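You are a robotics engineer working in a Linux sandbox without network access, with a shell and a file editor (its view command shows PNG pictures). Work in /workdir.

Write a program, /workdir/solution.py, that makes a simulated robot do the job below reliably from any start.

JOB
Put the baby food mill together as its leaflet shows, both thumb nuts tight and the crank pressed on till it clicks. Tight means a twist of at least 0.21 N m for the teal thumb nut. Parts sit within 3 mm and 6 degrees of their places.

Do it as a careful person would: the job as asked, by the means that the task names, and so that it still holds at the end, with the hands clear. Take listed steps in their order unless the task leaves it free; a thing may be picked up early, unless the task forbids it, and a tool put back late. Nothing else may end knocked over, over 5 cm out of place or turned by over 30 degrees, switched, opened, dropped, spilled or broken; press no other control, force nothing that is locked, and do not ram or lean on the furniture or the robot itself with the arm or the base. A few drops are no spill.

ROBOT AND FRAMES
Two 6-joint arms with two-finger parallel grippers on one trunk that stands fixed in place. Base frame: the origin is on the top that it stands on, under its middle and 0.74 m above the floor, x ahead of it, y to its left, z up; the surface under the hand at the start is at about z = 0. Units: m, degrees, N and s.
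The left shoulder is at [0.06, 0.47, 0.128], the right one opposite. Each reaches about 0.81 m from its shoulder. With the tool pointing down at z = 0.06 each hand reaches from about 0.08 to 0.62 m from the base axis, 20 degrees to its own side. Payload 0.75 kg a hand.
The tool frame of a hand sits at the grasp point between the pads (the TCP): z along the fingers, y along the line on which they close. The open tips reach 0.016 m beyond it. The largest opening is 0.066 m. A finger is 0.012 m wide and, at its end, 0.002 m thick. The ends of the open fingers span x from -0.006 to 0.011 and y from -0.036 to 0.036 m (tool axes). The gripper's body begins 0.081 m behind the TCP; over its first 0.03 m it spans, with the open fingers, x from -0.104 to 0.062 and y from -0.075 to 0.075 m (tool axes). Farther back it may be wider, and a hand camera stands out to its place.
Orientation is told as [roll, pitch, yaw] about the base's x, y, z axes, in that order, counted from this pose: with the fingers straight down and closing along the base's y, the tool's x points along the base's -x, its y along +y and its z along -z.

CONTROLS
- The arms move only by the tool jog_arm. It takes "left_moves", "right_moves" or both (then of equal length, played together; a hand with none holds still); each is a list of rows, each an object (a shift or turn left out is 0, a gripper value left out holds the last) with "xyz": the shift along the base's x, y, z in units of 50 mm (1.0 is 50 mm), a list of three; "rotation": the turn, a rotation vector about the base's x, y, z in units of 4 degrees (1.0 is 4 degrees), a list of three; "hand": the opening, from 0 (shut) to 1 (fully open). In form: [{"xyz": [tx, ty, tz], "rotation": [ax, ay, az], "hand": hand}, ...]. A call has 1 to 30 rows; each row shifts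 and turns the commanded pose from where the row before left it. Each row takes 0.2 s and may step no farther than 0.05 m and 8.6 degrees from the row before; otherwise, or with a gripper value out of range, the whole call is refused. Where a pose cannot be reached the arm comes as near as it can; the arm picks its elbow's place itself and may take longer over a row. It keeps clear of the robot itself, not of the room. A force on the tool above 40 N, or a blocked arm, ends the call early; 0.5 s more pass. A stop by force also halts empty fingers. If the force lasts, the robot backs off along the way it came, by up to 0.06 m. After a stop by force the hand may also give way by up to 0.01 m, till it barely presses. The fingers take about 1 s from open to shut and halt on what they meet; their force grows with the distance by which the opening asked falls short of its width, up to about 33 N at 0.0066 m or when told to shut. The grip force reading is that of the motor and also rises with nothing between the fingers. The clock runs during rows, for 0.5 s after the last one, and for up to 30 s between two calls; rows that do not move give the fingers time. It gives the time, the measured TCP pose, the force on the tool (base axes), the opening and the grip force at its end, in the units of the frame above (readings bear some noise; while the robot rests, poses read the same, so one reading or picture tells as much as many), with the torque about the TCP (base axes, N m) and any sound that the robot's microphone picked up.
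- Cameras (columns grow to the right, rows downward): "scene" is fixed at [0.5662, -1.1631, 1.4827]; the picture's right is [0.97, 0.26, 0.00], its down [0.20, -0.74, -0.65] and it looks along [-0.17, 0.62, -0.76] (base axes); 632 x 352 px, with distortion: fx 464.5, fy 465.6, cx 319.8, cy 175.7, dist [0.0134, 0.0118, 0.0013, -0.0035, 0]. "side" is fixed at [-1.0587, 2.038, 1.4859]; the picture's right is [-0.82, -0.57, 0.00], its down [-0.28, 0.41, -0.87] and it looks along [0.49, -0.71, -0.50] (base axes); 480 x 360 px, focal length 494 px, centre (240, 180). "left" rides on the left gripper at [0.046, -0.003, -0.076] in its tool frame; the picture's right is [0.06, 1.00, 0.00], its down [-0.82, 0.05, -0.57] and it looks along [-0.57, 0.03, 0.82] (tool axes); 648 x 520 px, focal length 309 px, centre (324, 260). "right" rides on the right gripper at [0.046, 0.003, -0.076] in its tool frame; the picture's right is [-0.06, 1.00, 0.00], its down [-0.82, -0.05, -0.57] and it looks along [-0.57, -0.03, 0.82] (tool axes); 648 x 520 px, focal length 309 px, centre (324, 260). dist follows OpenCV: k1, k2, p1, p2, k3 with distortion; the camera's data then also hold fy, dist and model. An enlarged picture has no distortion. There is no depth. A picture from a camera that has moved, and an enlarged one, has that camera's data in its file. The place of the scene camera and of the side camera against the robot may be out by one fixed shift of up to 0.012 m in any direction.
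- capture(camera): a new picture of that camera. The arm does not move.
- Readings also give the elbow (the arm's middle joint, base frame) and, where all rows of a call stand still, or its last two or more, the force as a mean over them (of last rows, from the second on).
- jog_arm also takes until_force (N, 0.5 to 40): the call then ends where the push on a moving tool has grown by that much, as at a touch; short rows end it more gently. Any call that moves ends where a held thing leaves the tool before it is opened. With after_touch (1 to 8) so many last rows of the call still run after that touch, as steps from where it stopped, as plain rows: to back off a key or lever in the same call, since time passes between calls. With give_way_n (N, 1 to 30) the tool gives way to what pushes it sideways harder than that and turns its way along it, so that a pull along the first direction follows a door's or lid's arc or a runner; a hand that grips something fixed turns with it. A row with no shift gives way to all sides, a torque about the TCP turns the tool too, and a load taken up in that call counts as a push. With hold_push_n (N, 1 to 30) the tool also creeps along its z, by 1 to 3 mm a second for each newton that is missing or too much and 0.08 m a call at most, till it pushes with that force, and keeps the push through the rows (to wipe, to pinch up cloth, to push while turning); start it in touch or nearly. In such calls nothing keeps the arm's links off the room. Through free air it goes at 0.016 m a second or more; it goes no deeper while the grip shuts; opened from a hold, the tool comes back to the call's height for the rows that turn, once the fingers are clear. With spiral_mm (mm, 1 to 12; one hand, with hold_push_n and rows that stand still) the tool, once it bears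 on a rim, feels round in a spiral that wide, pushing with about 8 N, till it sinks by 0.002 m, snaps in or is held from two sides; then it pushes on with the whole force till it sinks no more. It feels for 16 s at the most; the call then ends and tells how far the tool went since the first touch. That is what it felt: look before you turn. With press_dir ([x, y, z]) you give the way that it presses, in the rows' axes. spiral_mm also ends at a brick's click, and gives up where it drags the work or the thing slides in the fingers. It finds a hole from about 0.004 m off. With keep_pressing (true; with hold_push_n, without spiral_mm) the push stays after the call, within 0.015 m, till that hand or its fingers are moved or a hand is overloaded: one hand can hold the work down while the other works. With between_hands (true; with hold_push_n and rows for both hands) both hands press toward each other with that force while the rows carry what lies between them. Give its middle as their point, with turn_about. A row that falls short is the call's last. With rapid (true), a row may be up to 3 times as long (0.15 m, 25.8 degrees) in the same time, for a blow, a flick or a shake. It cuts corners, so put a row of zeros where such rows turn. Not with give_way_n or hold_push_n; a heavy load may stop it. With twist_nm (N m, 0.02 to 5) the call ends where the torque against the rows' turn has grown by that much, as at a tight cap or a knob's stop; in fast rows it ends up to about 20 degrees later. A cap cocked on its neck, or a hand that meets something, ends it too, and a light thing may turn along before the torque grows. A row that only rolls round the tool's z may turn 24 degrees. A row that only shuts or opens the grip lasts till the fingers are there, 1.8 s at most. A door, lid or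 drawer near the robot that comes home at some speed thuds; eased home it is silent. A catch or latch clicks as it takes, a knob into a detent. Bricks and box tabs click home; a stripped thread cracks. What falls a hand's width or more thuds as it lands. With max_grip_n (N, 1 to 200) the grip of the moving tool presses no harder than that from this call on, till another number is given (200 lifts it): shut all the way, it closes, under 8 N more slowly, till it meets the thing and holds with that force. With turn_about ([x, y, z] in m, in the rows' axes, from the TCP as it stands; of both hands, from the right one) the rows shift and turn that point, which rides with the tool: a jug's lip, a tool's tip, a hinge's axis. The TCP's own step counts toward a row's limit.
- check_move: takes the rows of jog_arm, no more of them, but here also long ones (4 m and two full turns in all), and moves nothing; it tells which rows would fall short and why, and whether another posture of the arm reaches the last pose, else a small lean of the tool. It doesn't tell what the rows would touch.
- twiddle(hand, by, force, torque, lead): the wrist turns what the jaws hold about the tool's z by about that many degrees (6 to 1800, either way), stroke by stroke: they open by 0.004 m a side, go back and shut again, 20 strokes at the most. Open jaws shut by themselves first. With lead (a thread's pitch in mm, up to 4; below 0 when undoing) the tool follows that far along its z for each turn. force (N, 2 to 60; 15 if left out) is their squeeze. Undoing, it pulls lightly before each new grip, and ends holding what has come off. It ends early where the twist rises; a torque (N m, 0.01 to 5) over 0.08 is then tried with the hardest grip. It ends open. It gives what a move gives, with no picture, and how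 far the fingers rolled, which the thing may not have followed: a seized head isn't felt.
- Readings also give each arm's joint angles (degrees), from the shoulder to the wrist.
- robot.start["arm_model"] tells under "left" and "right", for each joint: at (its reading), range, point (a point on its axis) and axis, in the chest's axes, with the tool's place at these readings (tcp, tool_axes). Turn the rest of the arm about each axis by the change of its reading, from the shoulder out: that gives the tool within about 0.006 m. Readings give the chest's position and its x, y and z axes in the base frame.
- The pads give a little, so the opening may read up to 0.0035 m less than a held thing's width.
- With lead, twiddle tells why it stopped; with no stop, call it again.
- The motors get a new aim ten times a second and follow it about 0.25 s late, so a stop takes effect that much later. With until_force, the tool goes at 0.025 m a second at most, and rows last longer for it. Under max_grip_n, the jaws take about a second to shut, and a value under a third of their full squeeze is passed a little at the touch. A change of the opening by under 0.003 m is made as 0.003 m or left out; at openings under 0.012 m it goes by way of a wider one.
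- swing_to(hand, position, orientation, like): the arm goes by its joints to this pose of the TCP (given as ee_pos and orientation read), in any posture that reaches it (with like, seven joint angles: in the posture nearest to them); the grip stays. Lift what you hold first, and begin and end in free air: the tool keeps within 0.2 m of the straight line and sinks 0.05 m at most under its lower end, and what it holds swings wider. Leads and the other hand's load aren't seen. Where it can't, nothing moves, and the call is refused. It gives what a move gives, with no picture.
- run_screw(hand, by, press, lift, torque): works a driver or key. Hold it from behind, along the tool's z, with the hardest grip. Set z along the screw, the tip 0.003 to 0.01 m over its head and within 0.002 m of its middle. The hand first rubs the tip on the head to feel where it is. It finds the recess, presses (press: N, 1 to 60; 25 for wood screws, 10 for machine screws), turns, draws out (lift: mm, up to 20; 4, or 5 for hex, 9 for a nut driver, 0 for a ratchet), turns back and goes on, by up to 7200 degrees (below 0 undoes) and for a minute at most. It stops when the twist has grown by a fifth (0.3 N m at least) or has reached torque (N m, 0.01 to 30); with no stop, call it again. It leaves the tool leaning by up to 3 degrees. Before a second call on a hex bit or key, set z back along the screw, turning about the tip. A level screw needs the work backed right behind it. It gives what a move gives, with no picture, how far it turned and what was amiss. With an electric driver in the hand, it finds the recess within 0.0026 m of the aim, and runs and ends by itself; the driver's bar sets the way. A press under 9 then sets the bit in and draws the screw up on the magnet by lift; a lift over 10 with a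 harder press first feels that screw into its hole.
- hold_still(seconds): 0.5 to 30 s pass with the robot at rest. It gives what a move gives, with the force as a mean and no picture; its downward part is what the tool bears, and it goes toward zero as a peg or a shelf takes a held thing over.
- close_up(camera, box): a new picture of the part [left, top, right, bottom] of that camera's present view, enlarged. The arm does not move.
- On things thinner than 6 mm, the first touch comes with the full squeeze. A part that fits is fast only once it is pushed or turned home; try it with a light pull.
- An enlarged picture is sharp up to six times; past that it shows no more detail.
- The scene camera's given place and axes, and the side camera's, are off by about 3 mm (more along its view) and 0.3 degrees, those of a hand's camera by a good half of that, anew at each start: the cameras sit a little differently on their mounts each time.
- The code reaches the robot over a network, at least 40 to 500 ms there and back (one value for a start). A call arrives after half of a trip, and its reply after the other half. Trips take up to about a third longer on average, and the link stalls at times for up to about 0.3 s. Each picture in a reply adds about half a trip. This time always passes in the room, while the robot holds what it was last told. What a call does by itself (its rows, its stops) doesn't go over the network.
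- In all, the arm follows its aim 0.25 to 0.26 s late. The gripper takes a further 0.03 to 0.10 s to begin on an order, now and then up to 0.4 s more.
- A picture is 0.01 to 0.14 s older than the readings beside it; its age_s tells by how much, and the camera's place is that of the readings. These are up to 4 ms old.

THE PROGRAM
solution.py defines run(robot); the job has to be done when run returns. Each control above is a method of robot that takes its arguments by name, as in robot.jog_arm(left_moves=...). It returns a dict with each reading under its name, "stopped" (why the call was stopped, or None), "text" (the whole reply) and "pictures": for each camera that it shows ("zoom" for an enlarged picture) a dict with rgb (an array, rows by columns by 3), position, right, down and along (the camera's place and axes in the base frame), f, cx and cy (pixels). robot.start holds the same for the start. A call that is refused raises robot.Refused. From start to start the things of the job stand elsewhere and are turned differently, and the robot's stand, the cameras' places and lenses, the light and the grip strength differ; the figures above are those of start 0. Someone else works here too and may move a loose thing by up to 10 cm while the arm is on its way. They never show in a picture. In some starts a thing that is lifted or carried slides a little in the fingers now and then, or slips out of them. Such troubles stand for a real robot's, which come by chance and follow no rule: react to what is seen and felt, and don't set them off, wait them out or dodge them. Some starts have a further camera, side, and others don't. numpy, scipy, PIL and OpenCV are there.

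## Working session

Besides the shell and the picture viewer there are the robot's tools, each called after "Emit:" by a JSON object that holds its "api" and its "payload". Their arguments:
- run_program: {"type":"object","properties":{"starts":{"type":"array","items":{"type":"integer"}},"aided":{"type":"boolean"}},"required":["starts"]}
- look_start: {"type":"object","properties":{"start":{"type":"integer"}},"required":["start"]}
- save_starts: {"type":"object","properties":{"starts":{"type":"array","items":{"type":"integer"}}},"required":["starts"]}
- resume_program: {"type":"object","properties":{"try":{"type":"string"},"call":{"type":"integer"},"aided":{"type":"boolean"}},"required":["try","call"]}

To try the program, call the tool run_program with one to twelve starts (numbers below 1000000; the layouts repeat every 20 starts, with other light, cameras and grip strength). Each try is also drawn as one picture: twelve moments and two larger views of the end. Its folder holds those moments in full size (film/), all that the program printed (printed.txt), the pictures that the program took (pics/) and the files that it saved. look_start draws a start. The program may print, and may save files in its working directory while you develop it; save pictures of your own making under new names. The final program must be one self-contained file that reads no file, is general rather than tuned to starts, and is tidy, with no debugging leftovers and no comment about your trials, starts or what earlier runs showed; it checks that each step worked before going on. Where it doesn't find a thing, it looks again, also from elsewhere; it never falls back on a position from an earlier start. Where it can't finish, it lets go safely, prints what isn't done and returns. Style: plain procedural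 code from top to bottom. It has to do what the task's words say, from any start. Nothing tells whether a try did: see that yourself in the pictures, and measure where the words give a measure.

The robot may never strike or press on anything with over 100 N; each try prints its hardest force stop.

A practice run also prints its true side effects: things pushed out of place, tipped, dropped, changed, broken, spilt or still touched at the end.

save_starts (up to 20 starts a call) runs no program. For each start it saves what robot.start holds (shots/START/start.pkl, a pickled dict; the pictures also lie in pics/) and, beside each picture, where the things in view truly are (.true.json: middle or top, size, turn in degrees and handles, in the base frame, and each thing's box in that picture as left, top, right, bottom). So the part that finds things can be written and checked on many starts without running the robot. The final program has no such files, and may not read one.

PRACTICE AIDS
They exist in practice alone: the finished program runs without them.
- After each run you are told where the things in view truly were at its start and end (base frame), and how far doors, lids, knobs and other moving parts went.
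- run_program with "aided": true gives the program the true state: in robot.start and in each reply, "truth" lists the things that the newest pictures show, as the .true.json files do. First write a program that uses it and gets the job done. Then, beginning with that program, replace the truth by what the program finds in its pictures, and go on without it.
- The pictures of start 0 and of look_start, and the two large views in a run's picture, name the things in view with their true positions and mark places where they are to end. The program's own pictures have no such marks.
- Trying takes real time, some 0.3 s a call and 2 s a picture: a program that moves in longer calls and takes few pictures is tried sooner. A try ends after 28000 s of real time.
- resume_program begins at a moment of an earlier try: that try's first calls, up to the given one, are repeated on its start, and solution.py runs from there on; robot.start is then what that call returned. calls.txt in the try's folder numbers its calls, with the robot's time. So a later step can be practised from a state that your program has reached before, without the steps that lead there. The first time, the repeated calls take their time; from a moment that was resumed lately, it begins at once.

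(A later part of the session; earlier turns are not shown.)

```bash
cd /workdir; mkdir -p dev; cat > dev/truth.py <<'E'
import json,glob
def truth(i):
    d={}
    for f in sorted(glob.glob(f'/workdir/shots/{i}/pics/*.true.json')):
        for t in json.load(open(f))['things']:
            d[(t['name'],tuple(t['centre']))]=t
    return list(d.values())
if __name__=='__main__':
    by={}
    for i in range(20):
        for t in truth(i): by.setdefault(t['name'],[]).append((i,t))
    for n in sorted(by):
        print(n)
        for i,t in by[n]: print('  ',i,t['centre'],t['size'],t['yaw'],t['tilt'],t['foot_top_z'])
E
python3 dev/truth.py
```

```text
cake tray
   14 [0.295, -0.275, -0.164] [0.15, 0.28, 0.012] -90.0 0 [-0.17, -0.158]
   18 [0.245, -0.325, -0.164] [0.15, 0.28, 0.012] -90.0 0 [-0.17, -0.158]
cream mill bridge
   0 [0.26, -0.185, 0.01] [0.17, 0.026, 0.012] -90.0 0 [0.004, 0.016]
   1 [0.26, -0.235, 0.01] [0.17, 0.026, 0.012] -90.0 0 [0.004, 0.016]
   2 [0.21, -0.235, 0.01] [0.17, 0.026, 0.012] -90.0 0 [0.004, 0.016]
   3 [0.311, -0.261, 0.01] [0.17, 0.026, 0.012] -18.0 0 [0.004, 0.016]
   4 [0.26, -0.185, 0.01] [0.17, 0.026, 0.012] -90.0 0 [0.004, 0.016]
   5 [0.26, -0.251, 0.01] [0.17, 0.026, 0.012] -90.0 0 [0.004, 0.016]
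   6 [0.26, -0.185, 0.01] [0.17, 0.026, 0.012] -90.0 0 [0.004, 0.016]
   7 [0.21, -0.235, 0.01] [0.17, 0.026, 0.012] -90.0 0 [0.004, 0.016]
   8 [0.26, -0.185, 0.01] [0.17, 0.026, 0.012] -90.0 0 [0.004, 0.016]
   9 [0.26, -0.185, 0.01] [0.17, 0.026, 0.012] -90.0 0 [0.004, 0.016]
   10 [0.21, -0.235, 0.01] [0.17, 0.026, 0.012] -90.0 0 [0.004, 0.016]
   11 [0.26, -0.235, 0.01] [0.17, 0.026, 0.012] -90.0 0 [0.004, 0.016]
   12 [0.26, -0.185, 0.01] [0.17, 0.026, 0.012] -90.0 0 [0.004, 0.016]
   13 [0.064, -0.233, 0.006] [0.17, 0.026, 0.012] 76.0 0 [0.0, 0.012]
   14 [0.26, -0.185, 0.01] [0.17, 0.026, 0.012] -90.0 0 [0.004, 0.016]
   15 [0.21, -0.235, 0.01] [0.17, 0.026, 0.012] -90.0 0 [0.004, 0.016]
   16 [0.26, -0.185, 0.01] [0.17, 0.026, 0.012] -90.0 0 [0.004, 0.016]
   17 [0.294, -0.276, 0.01] [0.17, 0.026, 0.012] 176.0 0 [0.004, 0.016]
   18 [0.21, -0.235, 0.01] [0.17, 0.026, 0.012] -90.0 0 [0.004, 0.016]
   19 [0.26, -0.185, 0.01] [0.17, 0.026, 0.012] -90.0 0 [0.004, 0.016]
food mill leaflet
   0 [0.599, 0.223, 0.133] [0.42, 0.193, 0.265] -88.0 0 [0.0, 0.265]
   1 [0.588, 0.139, 0.133] [0.42, 0.193, 0.265] -88.0 0 [0.0, 0.265]
   2 [0.546, 0.174, 0.133] [0.42, 0.193, 0.265] -89.0 0 [0.0, 0.265]
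   3 [0.599, 0.18, 0.133] [0.42, 0.193, 0.265] -93.0 0 [0.0, 0.265]
   4 [0.608, 0.194, 0.133] [0.42, 0.193, 0.265] -91.0 0 [0.0, 0.265]
   5 [0.587, 0.136, 0.133] [0.42, 0.193, 0.265] -92.0 0 [0.0, 0.265]
   6 [0.588, 0.181, 0.133] [0.42, 0.193, 0.265] -91.0 0 [0.0, 0.265]
   7 [0.543, 0.17, 0.133] [0.42, 0.193, 0.265] -87.0 0 [0.0, 0.265]
   8 [0.59, 0.243, 0.133] [0.42, 0.193, 0.265] -94.0 0 [0.0, 0.265]
   9 [0.577, 0.18, 0.133] [0.42, 0.193, 0.265] -90.0 0 [0.0, 0.265]
   10 [0.533, 0.149, 0.133] [0.42, 0.193, 0.265] -90.0 0 [0.0, 0.265]
   11 [0.592, 0.145, 0.133] [0.42, 0.193, 0.265] -87.0 0 [0.0, 0.265]
   12 [0.594, 0.187, 0.133] [0.42, 0.193, 0.265] -92.0 0 [0.0, 0.265]
   13 [0.534, 0.128, 0.133] [0.42, 0.193, 0.265] -90.0 0 [0.0, 0.265]
   14 [0.598, 0.193, 0.133] [0.42, 0.193, 0.265] -91.0 0 [0.0, 0.265]
   15 [0.537, 0.148, 0.133] [0.42, 0.193, 0.265] -89.0 0 [0.0, 0.265]
   16 [0.598, 0.197, 0.133] [0.42, 0.193, 0.265] -94.0 0 [0.0, 0.265]
   17 [0.578, 0.217, 0.133] [0.42, 0.193, 0.265] -90.0 0 [0.0, 0.265]
   18 [0.55, 0.207, 0.133] [0.42, 0.193, 0.265] -93.0 0 [0.0, 0.265]
   19 [0.594, 0.204, 0.133] [0.42, 0.193, 0.265] -86.0 0 [0.0, 0.265]
food mill stand
   0 [0.295, 0.07, 0.077] [0.2, 0.11, 0.154] -90.0 0 [0.0, 0.154]
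   1 [0.295, 0.02, 0.077] [0.2, 0.11, 0.154] -90.0 0 [0.0, 0.154]
   2 [0.245, 0.02, 0.077] [0.2, 0.11, 0.154] -90.0 0 [0.0, 0.154]
   3 [0.295, 0.07, 0.077] [0.2, 0.11, 0.154] -90.0 0 [0.0, 0.154]
   4 [0.295, 0.07, 0.077] [0.2, 0.11, 0.154] -90.0 0 [0.0, 0.154]
   5 [0.295, 0.02, 0.077] [0.2, 0.11, 0.154] -90.0 0 [0.0, 0.154]
   6 [0.295, 0.07, 0.077] [0.2, 0.11, 0.154] -90.0 0 [0.0, 0.154]
   7 [0.245, 0.02, 0.077] [0.2, 0.11, 0.154] -90.0 0 [0.0, 0.154]
   8 [0.295, 0.07, 0.077] [0.2, 0.11, 0.154] -90.0 0 [0.0, 0.154]
   9 [0.295, 0.07, 0.077] [0.2, 0.11, 0.154] -90.0 0 [0.0, 0.154]
   10 [0.245, 0.02, 0.077] [0.2, 0.11, 0.154] -90.0 0 [0.0, 0.154]
   11 [0.295, 0.02, 0.077] [0.2, 0.11, 0.154] -90.0 0 [0.0, 0.154]
   12 [0.295, 0.07, 0.077] [0.2, 0.11, 0.154] -90.0 0 [0.0, 0.154]
   13 [0.245, 0.02, 0.077] [0.2, 0.11, 0.154] -90.0 0 [0.0, 0.154]
   14 [0.295, 0.07, 0.077] [0.2, 0.11, 0.154] -90.0 0 [0.0, 0.154]
   15 [0.245, 0.02, 0.077] [0.2, 0.11, 0.154] -90.0 0 [0.0, 0.154]
   16 [0.295, 0.07, 0.077] [0.2, 0.11, 0.154] -90.0 0 [0.0, 0.154]
   17 [0.295, 0.07, 0.077] [0.2, 0.11, 0.154] -90.0 0 [0.0, 0.154]
   18 [0.245, 0.02, 0.077] [0.2, 0.11, 0.154] -90.0 0 [0.0, 0.154]
   19 [0.295, 0.07, 0.077] [0.2, 0.11, 0.154] -90.0 0 [0.0, 0.154]
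green catch cup
   0 [0.27, 0.27, 0.028] [0.054, 0.054, 0.048] -90.0 0 [0.004, 0.052]
   1 [0.277, 0.432, 0.024] [0.054, 0.054, 0.048] -123.0 0 [0.0, 0.048]
   2 [0.22, 0.22, 0.028] [0.054, 0.054, 0.048] -90.0 0 [0.004, 0.052]
   3 [0.27, 0.27, 0.028] [0.054, 0.054, 0.048] -90.0 0 [0.004, 0.052]
   4 [0.277, 0.479, 0.024] [0.054, 0.054, 0.048] -114.0 0 [0.0, 0.048]
   5 [0.27, 0.22, 0.028] [0.054, 0.054, 0.048] -90.0 0 [0.004, 0.052]
   6 [0.27, 0.27, 0.028] [0.054, 0.054, 0.048] -90.0 0 [0.004, 0.052]
   7 [0.22, 0.22, 0.028] [0.054, 0.054, 0.048] -90.0 0 [0.004, 0.052]
   8 [0.27, 0.27, 0.028] [0.054, 0.054, 0.048] -90.0 0 [0.004, 0.052]
   9 [0.27, 0.27, 0.028] [0.054, 0.054, 0.048] -90.0 0 [0.004, 0.052]
   10 [0.22, 0.22, 0.028] [0.054, 0.054, 0.048] -90.0 0 [0.004, 0.052]
   11 [0.27, 0.22, 0.028] [0.054, 0.054, 0.048] -90.0 0 [0.004, 0.052]
   12 [0.294, 0.474, 0.024] [0.054, 0.054, 0.048] -10.0 0 [0.0, 0.048]
   13 [0.225, 0.24, 0.028] [0.054, 0.054, 0.048] -90.0 0 [0.004, 0.052]
   14 [0.27, 0.27, 0.028] [0.054, 0.054, 0.048] -90.0 0 [0.004, 0.052]
   15 [0.22, 0.22, 0.028] [0.054, 0.054, 0.048] -90.0 0 [0.004, 0.052]
   16 [0.27, 0.27, 0.028] [0.054, 0.054, 0.048] -90.0 0 [0.004, 0.052]
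   17 [0.27, 0.27, 0.028] [0.054, 0.054, 0.048] -90.0 0 [0.004, 0.052]
   18 [0.22, 0.22, 0.028] [0.054, 0.054, 0.048] -90.0 0 [0.004, 0.052]
   19 [0.27, 0.27, 0.028] [0.054, 0.054, 0.048] -90.0 0 [0.004, 0.052]
green spacer sleeve
   0 [0.343, -0.248, 0.016] [0.018, 0.018, 0.025] 99.0 0 [0.004, 0.029]
   1 [0.396, -0.325, 0.016] [0.018, 0.018, 0.025] -18.0 0 [0.004, 0.029]
   2 [0.311, -0.348, 0.017] [0.018, 0.018, 0.025] 45.0 0 [0.005, 0.03]
   3 [0.223, -0.13, 0.016] [0.018, 0.018, 0.025] -89.0 0 [0.004, 0.029]
   4 [0.372, -0.243, 0.016] [0.018, 0.018, 0.025] -74.0 0 [0.004, 0.029]
   5 [0.307, -0.212, 0.016] [0.018, 0.018, 0.025] -160.0 0 [0.004, 0.029]
   6 [0.33, -0.125, 0.016] [0.018, 0.018, 0.025] -90.0 0 [0.004, 0.029]
   7 [0.317, -0.289, 0.016] [0.018, 0.018, 0.025] 135.0 0 [0.004, 0.029]
   8 [0.391, -0.328, 0.012] [0.018, 0.018, 0.025] -159.0 0 [0.0, 0.025]
   9 [0.433, -0.274, 0.016] [0.018, 0.018, 0.025] -55.0 0 [0.004, 0.029]
   10 [0.36, -0.25, 0.016] [0.018, 0.018, 0.025] 38.0 0 [0.004, 0.029]
   11 [0.445, -0.262, 0.016] [0.018, 0.018, 0.025] -113.0 0 [0.004, 0.029]
   12 [0.432, -0.337, 0.012] [0.018, 0.018, 0.025] 152.0 0 [0.0, 0.025]
   13 [0.292, -0.224, 0.016] [0.018, 0.018, 0.025] 120.0 0 [0.004, 0.029]
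   14 [0.418, -0.204, 0.016] [0.018, 0.018, 0.025] 70.0 0 [0.004, 0.029]
   15 [0.402, -0.28, 0.016] [0.018, 0.018, 0.025] 117.0 0 [0.004, 0.029]
   16 [0.483, -0.16, 0.012] [0.018, 0.018, 0.025] -103.0 0 [0.0, 0.025]
   17 [0.386, -0.224, 0.016] [0.018, 0.018, 0.025] -92.0 0 [0.004, 0.029]
   18 [0.289, -0.312, 0.016] [0.018, 0.018, 0.025] 104.0 0 [0.004, 0.029]
   19 [0.383, -0.334, 0.012] [0.018, 0.018, 0.025] 140.0 0 [0.0, 0.025]
hopper tray
   0 [0.335, 0.325, 0.01] [0.23, 0.26, 0.02] -90.0 0 [0.0, 0.02]
   1 [0.335, 0.275, 0.01] [0.23, 0.26, 0.02] -90.0 0 [0.0, 0.02]
   2 [0.285, 0.275, 0.01] [0.23, 0.26, 0.02] -90.0 0 [0.0, 0.02]
   3 [0.335, 0.325, 0.01] [0.23, 0.26, 0.02] -90.0 0 [0.0, 0.02]
   4 [0.335, 0.325, 0.01] [0.23, 0.26, 0.02] -90.0 0 [0.0, 0.02]
   5 [0.335, 0.275, 0.01] [0.23, 0.26, 0.02] -90.0 0 [0.0, 0.02]
   6 [0.335, 0.325, 0.01] [0.23, 0.26, 0.02] -90.0 0 [0.0, 0.02]
   7 [0.285, 0.275, 0.01] [0.23, 0.26, 0.02] -90.0 0 [0.0, 0.02]
   8 [0.335, 0.325, 0.01] [0.23, 0.26, 0.02] -90.0 0 [0.0, 0.02]
   9 [0.335, 0.325, 0.01] [0.23, 0.26, 0.02] -90.0 0 [0.0, 0.02]
   10 [0.285, 0.275, 0.01] [0.23, 0.26, 0.02] -90.0 0 [0.0, 0.02]
   11 [0.335, 0.275, 0.01] [0.23, 0.26, 0.02] -90.0 0 [0.0, 0.02]
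   12 [0.335, 0.325, 0.01] [0.23, 0.26, 0.02] -90.0 0 [0.0, 0.02]
   13 [0.29, 0.295, 0.01] [0.23, 0.26, 0.02] -90.0 0 [0.0, 0.02]
   14 [0.335, 0.325, 0.01] [0.23, 0.26, 0.02] -90.0 0 [0.0, 0.02]
   15 [0.285, 0.275, 0.01] [0.23, 0.26, 0.02] -90.0 0 [0.0, 0.02]
   16 [0.335, 0.325, 0.01] [0.23, 0.26, 0.02] -90.0 0 [0.0, 0.02]
   17 [0.335, 0.325, 0.01] [0.23, 0.26, 0.02] -90.0 0 [0.0, 0.02]
   18 [0.285, 0.275, 0.01] [0.23, 0.26, 0.02] -90.0 0 [0.0, 0.02]
   19 [0.335, 0.325, 0.01] [0.23, 0.26, 0.02] -90.0 0 [0.0, 0.02]
orange mill hopper
   0 [0.385, 0.325, 0.033] [0.165, 0.105, 0.057] -90.0 0 [0.004, 0.061]
   1 [0.385, 0.275, 0.033] [0.165, 0.105, 0.057] -90.0 0 [0.004, 0.061]
   2 [0.367, 0.338, 0.033] [0.165, 0.105, 0.057] -85.0 0 [0.004, 0.061]
   3 [0.385, 0.325, 0.033] [0.165, 0.105, 0.057] -90.0 0 [0.004, 0.061]
   4 [0.385, 0.325, 0.033] [0.165, 0.105, 0.057] -90.0 0 [0.004, 0.061]
   5 [0.385, 0.275, 0.033] [0.165, 0.105, 0.057] -90.0 0 [0.004, 0.061]
   6 [0.385, 0.325, 0.033] [0.165, 0.105, 0.057] -90.0 0 [0.004, 0.061]
   7 [0.335, 0.275, 0.033] [0.165, 0.105, 0.057] -90.0 0 [0.004, 0.061]
   8 [0.385, 0.325, 0.033] [0.165, 0.105, 0.057] -90.0 0 [0.004, 0.061]
   9 [0.385, 0.325, 0.033] [0.165, 0.105, 0.057] -90.0 0 [0.004, 0.061]
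   10 [0.335, 0.275, 0.033] [0.165, 0.105, 0.057] -90.0 0 [0.004, 0.061]
   11 [0.385, 0.275, 0.033] [0.165, 0.105, 0.057] -90.0 0 [0.004, 0.061]
   12 [0.385, 0.325, 0.033] [0.165, 0.105, 0.057] -90.0 0 [0.004, 0.061]
   13 [0.34, 0.295, 0.033] [0.165, 0.105, 0.057] -90.0 0 [0.004, 0.061]
   14 [0.385, 0.325, 0.033] [0.165, 0.105, 0.057] -90.0 0 [0.004, 0.061]
   15 [0.364, 0.272, 0.033] [0.165, 0.105, 0.057] -84.0 0 [0.004, 0.061]
   16 [0.385, 0.325, 0.033] [0.165, 0.105, 0.057] -90.0 0 [0.004, 0.061]
   17 [0.385, 0.325, 0.033] [0.165, 0.105, 0.057] -90.0 0 [0.004, 0.061]
   18 [0.335, 0.275, 0.033] [0.165, 0.105, 0.057] -90.0 0 [0.004, 0.061]
   19 [0.385, 0.325, 0.033] [0.165, 0.105, 0.057] -90.0 0 [0.004, 0.061]
paddle tray
   0 [0.335, -0.185, 0.01] [0.23, 0.26, 0.02] -90.0 0 [0.0, 0.02]
   1 [0.335, -0.235, 0.01] [0.23, 0.26, 0.02] -90.0 0 [0.0, 0.02]
   2 [0.285, -0.235, 0.01] [0.23, 0.26, 0.02] -90.0 0 [0.0, 0.02]
   3 [0.335, -0.185, 0.01] [0.23, 0.26, 0.02] -90.0 0 [0.0, 0.02]
   4 [0.335, -0.185, 0.01] [0.23, 0.26, 0.02] -90.0 0 [0.0, 0.02]
   5 [0.335, -0.251, 0.01] [0.23, 0.26, 0.02] -90.0 0 [0.0, 0.02]
   6 [0.335, -0.185, 0.01] [0.23, 0.26, 0.02] -90.0 0 [0.0, 0.02]
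   7 [0.285, -0.235, 0.01] [0.23, 0.26, 0.02] -90.0 0 [0.0, 0.02]
   8 [0.335, -0.185, 0.01] [0.23, 0.26, 0.02] -90.0 0 [0.0, 0.02]
   9 [0.335, -0.185, 0.01] [0.23, 0.26, 0.02] -90.0 0 [0.0, 0.02]
   10 [0.285, -0.235, 0.01] [0.23, 0.26, 0.02] -90.0 0 [0.0, 0.02]
   11 [0.335, -0.235, 0.01] [0.23, 0.26, 0.02] -90.0 0 [0.0, 0.02]
   12 [0.335, -0.185, 0.01] [0.23, 0.26, 0.02] -90.0 0 [0.0, 0.02]
   13 [0.285, -0.235, 0.01] [0.23, 0.26, 0.02] -90.0 0 [0.0, 0.02]
   14 [0.335, -0.185, 0.01] [0.23, 0.26, 0.02] -90.0 0 [0.0, 0.02]
   15 [0.285, -0.235, 0.01] [0.23, 0.26, 0.02] -90.0 0 [0.0, 0.02]
   16 [0.335, -0.185, 0.01] [0.23, 0.26, 0.02] -90.0 0 [0.0, 0.02]
   17 [0.335, -0.185, 0.01] [0.23, 0.26, 0.02] -90.0 0 [0.0, 0.02]
   18 [0.285, -0.235, 0.01] [0.23, 0.26, 0.02] -90.0 0 [0.0, 0.02]
   19 [0.335, -0.185, 0.01] [0.23, 0.26, 0.02] -90.0 0 [0.0, 0.02]
pizza box
   14 [0.295, 0.202, -0.168] [0.173, 0.183, 0.003] 180.0 0 [-0.17, -0.167]
   18 [0.245, 0.152, -0.168] [0.173, 0.183, 0.003] 180.0 0 [-0.17, -0.167]
pizza box lidTraceback (most recent call last):
  File "/workdir/dev/truth.py", line 14, in <module>
    for i,t in by[n]: print('  ',i,t['centre'],t['size'],t['yaw'],t['tilt'],t['foot_top_z'])
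                                               ~^^^^^^^^
KeyError: 'size'
```

```bash
cd /workdir; python3 -c "
from PIL import Image
import pickle
ims=[pickle.load(open(f'shots/{i}/start.pkl','rb'))['pictures']['scene']['rgb'] for i in range(20)]
for i in range(20):
    p=pickle.load(open(f'shots/{i}/start.pkl','rb'))['pictures']
    print(i,list(p),p['scene']['position'],p['scene']['f'],p['scene']['rgb'].shape,p['left']['f'],p['left']['rgb'].shape, p['left'].get('dist'))
W=Image.new('RGB',(640*3,360*4))
for i in range(12):
    W.paste(Image.fromarray(ims[i]),((i%3)*640,(i//3)*360))
W.save('dev/m.png')
"
```

```text
0 ['scene', 'right', 'left', 'side'] [ 0.5662 -1.1631  1.4827] 464.5 (352, 632, 3) 309.4 (520, 648, 3) None
1 ['scene', 'right', 'left', 'side'] [0.5467 0.4114 1.4433] 464.5 (352, 632, 3) 309.4 (520, 648, 3) None
2 ['scene', 'right', 'left', 'side'] [-0.0859  0.003   0.6427] 288.0 (352, 632, 3) 309.4 (520, 648, 3) None
3 ['scene', 'right', 'left', 'side'] [0.6019 1.5904 0.8811] 464.5 (352, 632, 3) 309.4 (520, 648, 3) None
4 ['scene', 'right', 'left', 'side'] [-0.0901 -0.0011  0.6386] 260.5 (352, 632, 3) 309.4 (520, 648, 3) None
5 ['scene', 'right', 'left', 'side'] [0.5332 1.0722 0.7211] 464.5 (352, 632, 3) 309.4 (520, 648, 3) None
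6 ['scene', 'right', 'left', 'side'] [-0.0921  0.0192  0.6392] 247.0 (352, 632, 3) 309.4 (520, 648, 3) None
7 ['scene', 'right', 'left', 'side'] [0.6157 0.9338 0.4917] 464.5 (352, 632, 3) 309.4 (520, 648, 3) None
8 ['scene', 'right', 'left', 'side'] [ 0.7326 -1.0694  1.2408] 464.5 (352, 632, 3) 309.4 (520, 648, 3) None
9 ['scene', 'right', 'left', 'side'] [-0.0878  0.017   0.6427] 259.1 (352, 632, 3) 309.4 (520, 648, 3) None
10 ['scene', 'right', 'left', 'side'] [-0.0737  0.0013  0.6572] 220.1 (352, 632, 3) 309.4 (520, 648, 3) None
11 ['scene', 'right', 'left', 'side'] [0.5992 0.0629 1.5184] 464.5 (352, 632, 3) 309.4 (520, 648, 3) None
12 ['scene', 'right', 'left', 'side'] [-0.3366  1.913   1.0482] 464.5 (352, 632, 3) 309.4 (520, 648, 3) None
13 ['scene', 'right', 'left', 'side'] [-0.0911 -0.0032  0.6378] 266.2 (352, 632, 3) 309.4 (520, 648, 3) None
14 ['scene', 'right', 'left', 'side'] [0.8761 0.4743 0.5926] 394.8 (352, 632, 3) 309.4 (520, 648, 3) None
15 ['scene', 'right', 'left', 'side'] [-0.0863 -0.0121  0.6431] 213.2 (352, 632, 3) 309.4 (520, 648, 3) None
16 ['scene', 'right', 'left', 'side'] [-0.0774  0.0033  0.6522] 224.0 (352, 632, 3) 309.4 (520, 648, 3) None
17 ['scene', 'right', 'left', 'side'] [-0.0811 -0.0077  0.6482] 289.7 (352, 632, 3) 309.4 (520, 648, 3) None
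18 ['scene', 'right', 'left', 'side'] [ 0.7831 -1.2428  0.9881] 464.5 (352, 632, 3) 309.4 (520, 648, 3) None
19 ['scene', 'right', 'left', 'side'] [-0.084   0.002   0.6446] 256.9 (352, 632, 3) 309.4 (520, 648, 3) None
```

```bash
cd /workdir; sed -i "s/t\['centre'\],t\['size'\],t\['yaw'\],t\['tilt'\],t\['foot_top_z'\]/t['centre'],t.get('size'),t.get('yaw'),t.get('tilt'),t.get('foot_top_z')/" dev/truth.py; python3 dev/truth.py | sed -n '/pizza box lid/,$p'
```

```text
pizza box lid
   14 [0.295, -0.025, -0.168] None None None None
   18 [0.245, -0.075, -0.168] None None None None
red mill crank
   0 [0.228, 0.437, 0.017] [0.056, 0.025, 0.045] 125.0 90 [0.004, 0.03]
   1 [0.22, 0.31, 0.017] [0.056, 0.025, 0.045] -161.0 90 [0.004, 0.03]
   2 [0.21, 0.38, 0.017] [0.056, 0.025, 0.045] 91.0 90 [0.004, 0.03]
   3 [0.253, 0.365, 0.014] [0.056, 0.025, 0.045] 88.0 90 [-0.001, 0.03]
   4 [0.23, 0.371, 0.014] [0.056, 0.025, 0.045] -72.0 90 [-0.001, 0.03]
   5 [0.291, 0.325, 0.014] [0.056, 0.025, 0.045] 137.0 90 [-0.001, 0.03]
   6 [0.216, 0.479, 0.01] [0.056, 0.025, 0.045] 4.0 90 [-0.005, 0.026]
   7 [0.181, 0.348, 0.014] [0.056, 0.025, 0.045] -87.0 90 [-0.001, 0.03]
   8 [0.221, 0.449, 0.015] [0.056, 0.025, 0.045] -42.0 90 [-0.002, 0.032]
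   9 [0.279, 0.444, 0.016] [0.056, 0.025, 0.045] -107.0 92 [-0.004, 0.037]
   10 [0.229, 0.435, 0.01] [0.056, 0.025, 0.045] -163.0 90 [-0.005, 0.026]
   11 [0.272, 0.434, 0.01] [0.056, 0.025, 0.045] 20.0 90 [-0.005, 0.026]
   12 [0.249, 0.386, 0.014] [0.056, 0.025, 0.045] 49.0 90 [-0.001, 0.03]
   13 [0.225, 0.349, 0.027] [0.056, 0.025, 0.045] -90.0 0 [0.004, 0.049]
   14 [0.283, 0.353, 0.014] [0.056, 0.025, 0.045] 59.0 90 [-0.001, 0.03]
   15 [0.18, 0.313, 0.017] [0.056, 0.025, 0.045] 152.0 90 [0.004, 0.03]
   16 [0.218, 0.459, 0.01] [0.056, 0.025, 0.045] 27.0 90 [-0.005, 0.026]
   17 [0.27, 0.379, 0.027] [0.056, 0.025, 0.045] -90.0 0 [0.004, 0.049]
   18 [0.212, 0.312, 0.014] [0.056, 0.025, 0.045] 158.0 90 [-0.001, 0.03]
   19 [0.295, 0.476, 0.01] [0.056, 0.025, 0.045] -4.0 90 [-0.005, 0.026]
sieve disc
   0 [0.342, -0.337, 0.009] [0.062, 0.062, 0.017] 27.0 0 [0.0, 0.017]
   1 [0.367, -0.259, 0.013] [0.062, 0.062, 0.017] -88.0 0 [0.004, 0.021]
   2 [0.358, -0.204, 0.013] [0.062, 0.062, 0.017] 136.0 0 [0.004, 0.021]
   3 [0.405, -0.13, 0.013] [0.062, 0.062, 0.017] -90.0 0 [0.004, 0.021]
   4 [0.405, -0.13, 0.013] [0.062, 0.062, 0.017] -90.0 0 [0.004, 0.021]
   5 [0.405, -0.195, 0.013] [0.062, 0.062, 0.017] -90.0 0 [0.004, 0.021]
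   6 [0.421, -0.125, 0.013] [0.062, 0.062, 0.017] 30.0 0 [0.004, 0.021]
   7 [0.355, -0.18, 0.013] [0.062, 0.062, 0.017] -90.0 0 [0.004, 0.021]
   8 [0.388, -0.128, 0.013] [0.062, 0.062, 0.017] -171.0 0 [0.004, 0.021]
   9 [0.405, -0.13, 0.013] [0.062, 0.062, 0.017] -90.0 0 [0.004, 0.021]
   10 [0.355, -0.18, 0.013] [0.062, 0.062, 0.017] -90.0 0 [0.004, 0.021]
   11 [0.405, -0.18, 0.013] [0.062, 0.062, 0.017] -90.0 0 [0.004, 0.021]
   12 [0.405, -0.13, 0.013] [0.062, 0.062, 0.017] -90.0 0 [0.004, 0.021]
   13 [0.355, -0.18, 0.013] [0.062, 0.062, 0.017] -90.0 0 [0.004, 0.021]
   14 [0.405, -0.13, 0.013] [0.062, 0.062, 0.017] -90.0 0 [0.004, 0.021]
   15 [0.317, -0.384, 0.009] [0.062, 0.062, 0.017] 75.0 0 [0.0, 0.017]
   16 [0.405, -0.13, 0.013] [0.062, 0.062, 0.017] -90.0 0 [0.004, 0.021]
   17 [0.429, -0.16, 0.013] [0.062, 0.062, 0.017] 76.0 0 [0.004, 0.021]
   18 [0.394, -0.389, 0.009] [0.062, 0.062, 0.017] -19.0 0 [0.0, 0.017]
   19 [0.405, -0.13, 0.013] [0.062, 0.062, 0.017] -90.0 0 [0.004, 0.021]
teal thumb nut
   0 [0.33, -0.185, 0.012] [0.03, 0.03, 0.016] -90.0 0 [0.004, 0.02]
   0 [0.08, -0.212, 0.008] [0.03, 0.03, 0.016] -130.0 0 [0.0, 0.016]
   1 [0.106, -0.264, 0.008] [0.03, 0.03, 0.016] 98.0 0 [0.0, 0.016]
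   1 [0.321, -0.37, 0.008] [0.03, 0.03, 0.016] 167.0 0 [0.0, 0.016]
   2 [0.073, -0.293, 0.008] [0.03, 0.03, 0.016] 34.0 0 [0.0, 0.016]
   2 [0.261, -0.315, 0.012] [0.03, 0.03, 0.016] 170.0 0 [0.004, 0.02]
   3 [0.301, -0.188, 0.012] [0.03, 0.03, 0.016] -113.0 0 [0.004, 0.02]
   3 [0.302, -0.359, 0.008] [0.03, 0.03, 0.016] 135.0 0 [0.0, 0.016]
   4 [0.33, -0.185, 0.012] [0.03, 0.03, 0.016] -90.0 0 [0.004, 0.02]
   4 [0.301, -0.33, 0.008] [0.03, 0.03, 0.016] 118.0 0 [0.0, 0.016]
   5 [0.33, -0.25, 0.012] [0.03, 0.03, 0.016] -90.0 0 [0.004, 0.02]
   5 [0.326, -0.334, 0.012] [0.03, 0.03, 0.016] -75.0 0 [0.004, 0.02]
   6 [0.33, -0.185, 0.012] [0.03, 0.03, 0.016] -90.0 0 [0.004, 0.02]
   6 [0.33, -0.245, 0.012] [0.03, 0.03, 0.016] -90.0 0 [0.004, 0.02]
   7 [0.28, -0.235, 0.012] [0.03, 0.03, 0.016] -90.0 0 [0.004, 0.02]
   7 [0.262, -0.315, 0.012] [0.03, 0.03, 0.016] -44.0 0 [0.004, 0.02]
   8 [0.237, -0.331, 0.008] [0.03, 0.03, 0.016] -180.0 0 [0.0, 0.016]
   8 [0.128, -0.195, 0.008] [0.03, 0.03, 0.016] 37.0 0 [0.0, 0.016]
   9 [0.33, -0.185, 0.012] [0.03, 0.03, 0.016] -90.0 0 [0.004, 0.02]
   9 [0.301, -0.339, 0.008] [0.03, 0.03, 0.016] -59.0 0 [0.0, 0.016]
   10 [0.28, -0.383, 0.008] [0.03, 0.03, 0.016] -171.0 0 [0.0, 0.016]
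   10 [0.28, -0.295, 0.012] [0.03, 0.03, 0.016] -90.0 0 [0.004, 0.02]
   11 [0.33, -0.235, 0.012] [0.03, 0.03, 0.016] -90.0 0 [0.004, 0.02]
   11 [0.097, -0.241, 0.008] [0.03, 0.03, 0.016] -92.0 0 [0.0, 0.016]
   12 [0.155, -0.175, 0.008] [0.03, 0.03, 0.016] -122.0 0 [0.0, 0.016]
   12 [0.295, -0.337, 0.008] [0.03, 0.03, 0.016] -112.0 0 [0.0, 0.016]
   13 [0.242, -0.383, 0.008] [0.03, 0.03, 0.016] -105.0 0 [0.0, 0.016]
   13 [0.198, -0.251, 0.012] [0.03, 0.03, 0.016] -134.0 0 [0.004, 0.02]
   14 [0.093, -0.186, 0.008] [0.03, 0.03, 0.016] -118.0 0 [0.0, 0.016]
   14 [0.33, -0.245, 0.012] [0.03, 0.03, 0.016] -90.0 0 [0.004, 0.02]
   15 [0.28, -0.235, 0.012] [0.03, 0.03, 0.016] -90.0 0 [0.004, 0.02]
   15 [0.056, -0.226, 0.008] [0.03, 0.03, 0.016] -27.0 0 [0.0, 0.016]
   16 [0.317, -0.177, 0.012] [0.03, 0.03, 0.016] 101.0 0 [0.004, 0.02]
   16 [0.33, -0.245, 0.012] [0.03, 0.03, 0.016] -90.0 0 [0.004, 0.02]
   17 [0.33, -0.185, 0.012] [0.03, 0.03, 0.016] -90.0 0 [0.004, 0.02]
   17 [0.307, -0.332, 0.008] [0.03, 0.03, 0.016] -63.0 0 [0.0, 0.016]
   18 [0.276, -0.388, 0.008] [0.03, 0.03, 0.016] 9.0 0 [0.0, 0.016]
   18 [0.101, -0.252, 0.008] [0.03, 0.03, 0.016] 25.0 0 [0.0, 0.016]
   19 [0.33, -0.185, 0.012] [0.03, 0.03, 0.016] -90.0 0 [0.004, 0.02]
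   19 [0.332, -0.335, 0.008] [0.03, 0.03, 0.016] -99.0 0 [0.0, 0.016]
yellow mill paddle
   0 [0.407, -0.293, 0.042] [0.056, 0.018, 0.076] -91.0 0 [0.004, 0.08]
   1 [0.413, -0.385, 0.038] [0.056, 0.018, 0.076] -96.0 0 [0.0, 0.076]
   2 [0.434, -0.373, 0.038] [0.056, 0.018, 0.076] -102.0 0 [0.0, 0.076]
   3 [0.47, -0.299, 0.038] [0.056, 0.018, 0.076] 45.0 0 [0.0, 0.076]
   4 [0.462, -0.349, 0.038] [0.056, 0.018, 0.076] -69.0 0 [0.0, 0.076]
   5 [0.454, -0.33, 0.042] [0.056, 0.018, 0.076] 79.0 0 [0.004, 0.08]
   6 [0.428, -0.293, 0.042] [0.056, 0.018, 0.076] -126.0 0 [0.004, 0.08]
   7 [0.382, -0.314, 0.042] [0.056, 0.018, 0.076] -119.0 0 [0.004, 0.08]
   8 [0.435, -0.216, 0.042] [0.056, 0.018, 0.076] 125.0 0 [0.004, 0.08]
   9 [0.407, -0.321, 0.009] [0.056, 0.018, 0.076] 80.0 99 [-0.014, 0.031]
   10 [0.426, -0.344, 0.007] [0.056, 0.018, 0.076] -31.0 96 [-0.01, 0.024]
   11 [0.343, -0.385, 0.038] [0.056, 0.018, 0.076] 16.0 0 [0.0, 0.076]
   12 [0.472, -0.249, 0.036] [0.056, 0.018, 0.076] 7.0 35 [-0.004, 0.076]
   13 [0.385, -0.282, 0.042] [0.056, 0.018, 0.076] 130.0 0 [0.004, 0.08]
   14 [0.357, -0.31, 0.038] [0.056, 0.018, 0.076] 166.0 0 [0.0, 0.076]
   15 [0.353, -0.182, 0.042] [0.056, 0.018, 0.076] -8.0 0 [0.004, 0.08]
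   16 [0.451, -0.221, 0.042] [0.056, 0.018, 0.076] 98.0 0 [0.004, 0.08]
   17 [0.497, -0.353, 0.007] [0.056, 0.018, 0.076] 32.0 96 [-0.01, 0.024]
   18 [0.4, -0.297, 0.042] [0.056, 0.018, 0.076] 66.0 0 [0.004, 0.08]
   19 [0.391, -0.263, 0.042] [0.056, 0.018, 0.076] 162.0 0 [0.004, 0.08]
```

View /workdir/dev/m.png

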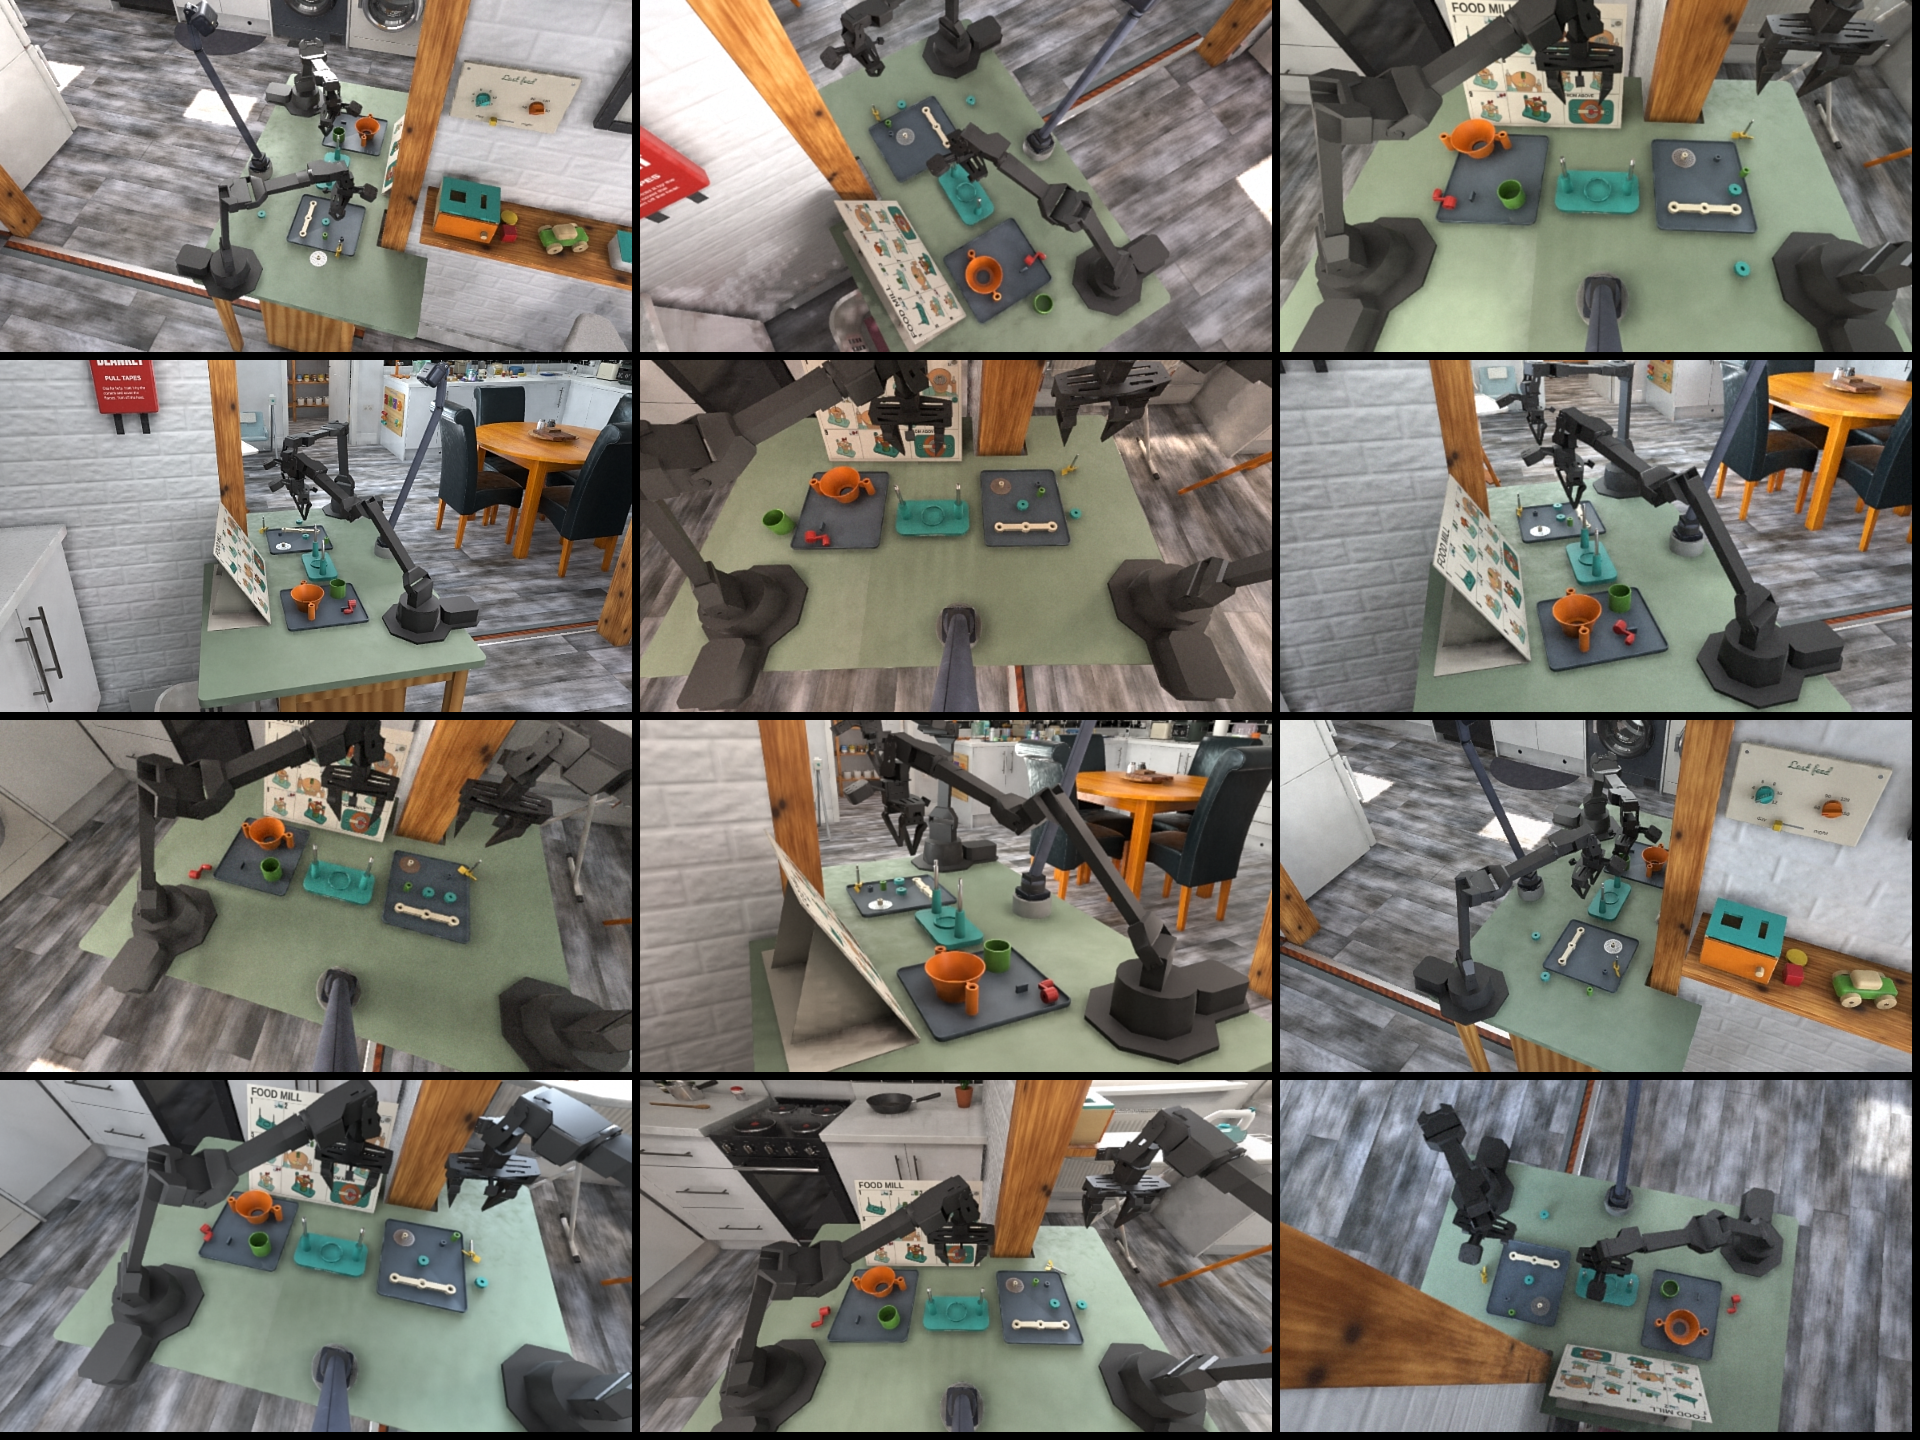

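```bash
cd /workdir; cat > dev/base.py <<'E'
import numpy as np, cv2, pickle, time
from scipy.spatial.transform import Rotation as Rot
R0=np.diag([-1.,1.,-1.])
S={}
def ori(r,p,y): return Rot.from_euler('xyz',[r,p,y],degrees=True).as_matrix()@R0
def pose(h):
    r=S['last']; return np.array(r[h+'_ee_pos'],float), ori(*r[h+'_orientation'])
def call(name,**k):
    r=getattr(S['robot'],name)(**k)
    if 'left_ee_pos' in r: S['last']=r
    return r
def rows_to(p0,R0_,p1,R1,hand=None,step=0.03,astep=6):
    rv=Rot.from_matrix(R1@R0_.T).as_rotvec(degrees=True); d=np.array(p1)-p0
    n=int(max(1,np.ceil(np.linalg.norm(d)/step),np.ceil(np.linalg.norm(rv)/astep)))
    rows=[{'xyz':list(d/n/0.05),'rotation':list(rv/n/4)} for _ in range(n)]
    if hand is not None:
        for r in rows: r['hand']=hand
    return rows
def go(h,p,R,hand=None,**k):
    p0,Rc=pose(h)
    rows=rows_to(p0,Rc,p,R,hand)
    while rows:
        r=call('jog_arm',**{h+'_moves':rows[:30]},**k); rows=rows[30:]
    print(h,'->',np.round(p,4),'got',r[h+'_ee_pos'],r[h+'_orientation'],r['stopped'],r[h+'_wrist_force'],list(r.get('pictures',{})))
    return r
E
cat dev/base.py > solution.py; cat >> solution.py <<'E'
def run(robot):
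    S['robot']=robot; S['last']=robot.start
    import os; print(os.getcwd(), os.listdir('.'))
    print(robot.start.get('truth'))
    r=go('left',[0.15,0.33,0.25],ori(0,0,0))
    print(r['text']); print(r.keys())
    r=call('close_up',camera='scene',box=[180,0,340,90]); print(r['text'], r.keys(), {k:(v if k!='rgb' else v.shape) for k,v in r['pictures']['zoom'].items()})
    r=go('left',[0.33,0.2,0.33],ori(0,-30,0))
    r=call('capture',camera='left'); print(r['text'])
    r=go('left',[0.40,0.2,0.30],ori(0,-45,0))
    r=call('capture',camera='left')
    for b in ([100,0,324,180],[324,0,548,180],[212,100,436,280]):
        call('close_up',camera='left',box=b)
E
```

```text
(no output)
```

Emit:
{"api": "run_program", "payload": {"starts": [17], "aided": true}}

```text
start 17: the program ran to its end; ended at 8 s after 9 calls; force stops 0; side effects: none; picture: runs/003_start17/film.png
truly, at the start (base frame, m): food mill stand middle [0.295, 0.07, 0.077], turned -90.0 degrees; green catch cup middle [0.27, 0.27, 0.028], turned -90.0 degrees; orange mill hopper middle [0.385, 0.325, 0.033], turned -90.0 degrees; sieve disc middle [0.429, -0.16, 0.013], turned 76.0 degrees; yellow mill paddle middle [0.497, -0.353, 0.007], turned 32.0 degrees; green spacer sleeve middle [0.386, -0.224, 0.016], turned -92.0 degrees; cream mill bridge middle [0.294, -0.276, 0.01], turned 176.0 degrees; teal thumb nut middle [0.33, -0.185, 0.012], turned -90.0 degrees; teal thumb nut middle [0.307, -0.332, 0.008], turned -63.0 degrees; red mill crank middle [0.27, 0.379, 0.027], turned -90.0 degrees; food mill leaflet middle [0.578, 0.217, 0.133], turned -90.0 degrees; paddle tray middle [0.335, -0.185, 0.01], turned -90.0 degrees; hopper tray middle [0.335, 0.325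, 0.01], turned -90.0 degrees
truly, at the end (base frame, m): food mill stand middle [0.295, 0.07, 0.077], turned -90.0 degrees; green catch cup middle [0.27, 0.27, 0.028], turned -90.0 degrees; orange mill hopper middle [0.385, 0.325, 0.033], turned -90.0 degrees; sieve disc middle [0.429, -0.16, 0.013], turned 76.0 degrees; yellow mill paddle middle [0.497, -0.353, 0.007], turned 32.0 degrees; green spacer sleeve middle [0.386, -0.224, 0.016], turned -92.0 degrees; cream mill bridge middle [0.294, -0.276, 0.01], turned 176.0 degrees; teal thumb nut middle [0.33, -0.185, 0.012], turned -90.0 degrees; teal thumb nut middle [0.307, -0.332, 0.008], turned -63.0 degrees; red mill crank middle [0.27, 0.379, 0.027], turned -90.0 degrees; food mill leaflet middle [0.578, 0.217, 0.133], turned -90.0 degrees; paddle tray middle [0.335, -0.185, 0.01], turned -90.0 degrees; hopper tray middle [0.335, 0.325, 0.01], turned -90.0 degrees
.379, 0.027], 'size': [0.056, 0.025, 0.045], 'yaw': -90.0, 'tilt': 0, 'foot_top_z': [0.004, 0.049]}, {'name': 'food mill leaflet', 'centre': [0.578, 0.217, 0.133], 'size': [0.42, 0.193, 0.265], 'yaw': -90.0, 'tilt': 0, 'foot_top_z': [0.0, 0.265]}, {'name': 'paddle tray', 'centre': [0.335, -0.185, 0.01], 'size': [0.23, 0.26, 0.02], 'yaw': -90.0, 'tilt': 0, 'foot_top_z': [0.0, 0.02]}, {'name': 'hopper tray', 'centre': [0.335, 0.325, 0.01], 'size': [0.23, 0.26, 0.02], 'yaw': -90.0, 'tilt': 0, 'foot_top_z': [0.0, 0.02]}]
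left -> [0.15 0.33 0.25] got [0.1514, 0.3284, 0.2594] [-0.9, -0.5, -0.1] None [1.6, -1.7, 0.8] []
clock: 3.0
left_ee_pos: [0.1514, 0.3284, 0.2594]
left_orientation: [-0.9, -0.5, -0.1]
left_wrist_force: [1.6, -1.7, 0.8]
left_wrist_torque: [-0.09, -0.05, -0.03]
left_grip_width: 0.066
left_grasp_force: 0.1
left_joint angles: [57.1, -36.4, 0.0, 115.9, 0.1, 99.4, 57.0]
left_elbow: [-0.011, 0.5788, 0.405]
right_ee_pos: [0.2739, -0.2231, 0.303]
right_orientation: [-0.6, 0.5, 0.2]
right_wrist_force: [-1.0, -1.3, -2.0]
right_wrist_torque: [0.09, -0.08, -0.01]
right_grip_width: 0.066
right_grasp_force: 0.1
right_joint angles: [49.0, -4.1, 0.0, 80.4, 0.0, 104.5, 48.8]
right_elbow: [0.085, -0.4411, 0.432]
left joints allow a turn about the tool's z of: [230.0, -110.0]
chest position: [-0.0001, 0.0001, 0.128]
chest axes: [[1.0, 0.0, 0.0], [0.0, 1.0, 0.0], [0.0, 0.0, 1.0]]
head pan, tilt: [-5.6, 54.7]
dict_keys(['stopped', 'text', 'clock', 'left_ee_pos', 'left_orientation', 'left_wrist_force', 'left_wrist_torque', 'left_grip_width', 'left_grasp_force', 'left_joint angles', 'left_elbow', 'right_ee_pos', 'right_orientation', 'right_wrist_force', 'right_wrist_torque', 'right_grip_width', 'right_grasp_force', 'right_joint angles', 'right_elbow', "left joints allow a turn about the tool's z of", 'chest position', 'chest axes', 'head pan, tilt', 'truth', 'pictures'])
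3.92 times; it has an f, cx and cy of its own dict_keys(['stopped', 'text', '3.92 times; it has an f, cx and cy of its own', 'truth', 'pictures']) {'position': array([-0.0811, -0.0077,  0.6482]), 'right': array([-0.0968, -0.9953,  0.    ]), 'down': array([-0.8124,  0.079 , -0.5777]), 'along': array([ 0.575 , -0.0559, -0.8162]), 'f': 1134.5, 'cx': 546.8, 'cy': 683.7, 'age_s': 0.109, 'rgb': (351, 632, 3)}
left -> [0.33 0.2  0.33] got [0.3246, 0.2022, 0.3226] [0.8, -29.0, -0.6] None [-0.7, 1.9, -1.2] []
taken
left -> [0.4 0.2 0.3] got [0.4011, 0.1979, 0.3059] [-1.1, -45.2, 0.8] None [0.1, -0.6, 1.8] []
```

```bash
cd /workdir; ls -R runs/003_start17; head -c 600 runs/003_start17/printed.txt; cat runs/003_start17/calls.txt | cut -c1-200
```

```text
runs/003_start17:
calls.txt
film
film.png
pics
printed.txt
solution.py

runs/003_start17/film:
00_0s.png
01_0s.png
02_0s.png
03_5s.png
04_5s.png
05_5s.png
06_5s.png
07_5s.png
08_5s.png
09_8s.png
10_8s.png
11_8s.png

runs/003_start17/pics:
000_left.json
000_left.png
000_right.json
000_right.png
000_scene.json
000_scene.png
000_side.json
000_side.png
002_zoom.json
002_zoom.png
005_left.json
005_left.png
007_left.json
007_left.png
008_zoom.json
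008_zoom.png
009_zoom.json
009_zoom.png
010_zoom.json
010_zoom.png
/workdir/runs/003_start17 ['.link', 'solution.py', 'printed.txt', 'pics']
[{'name': 'food mill stand', 'centre': [0.295, 0.07, 0.077], 'size': [0.2, 0.11, 0.154], 'yaw': -90.0, 'tilt': 0, 'foot_top_z': [0.0, 0.154]}, {'name': 'green catch cup', 'centre': [0.27, 0.27, 0.028], 'size': [0.054, 0.054, 0.048], 'yaw': -90.0, 'tilt': 0, 'foot_top_z': [0.004, 0.052]}, {'name': 'orange mill hopper', 'centre': [0.385, 0.325, 0.033], 'size': [0.165, 0.105, 0.057], 'yaw': -90.0, 'tilt': 0, 'foot_top_z': [0.004, 0.061]}, {'name': 'sieve disc', 'centre': [0.429, -0.16, 0.013], 'size': [0.062, 0.062, 0.017],1 3.0 s jog_arm
2 3.2 s close_up
3 5.5 s jog_arm
4 5.6 s capture
5 6.9 s jog_arm
6 7.0 s capture
7 7.2 s close_up
8 7.4 s close_up
9 7.6 s close_up
```

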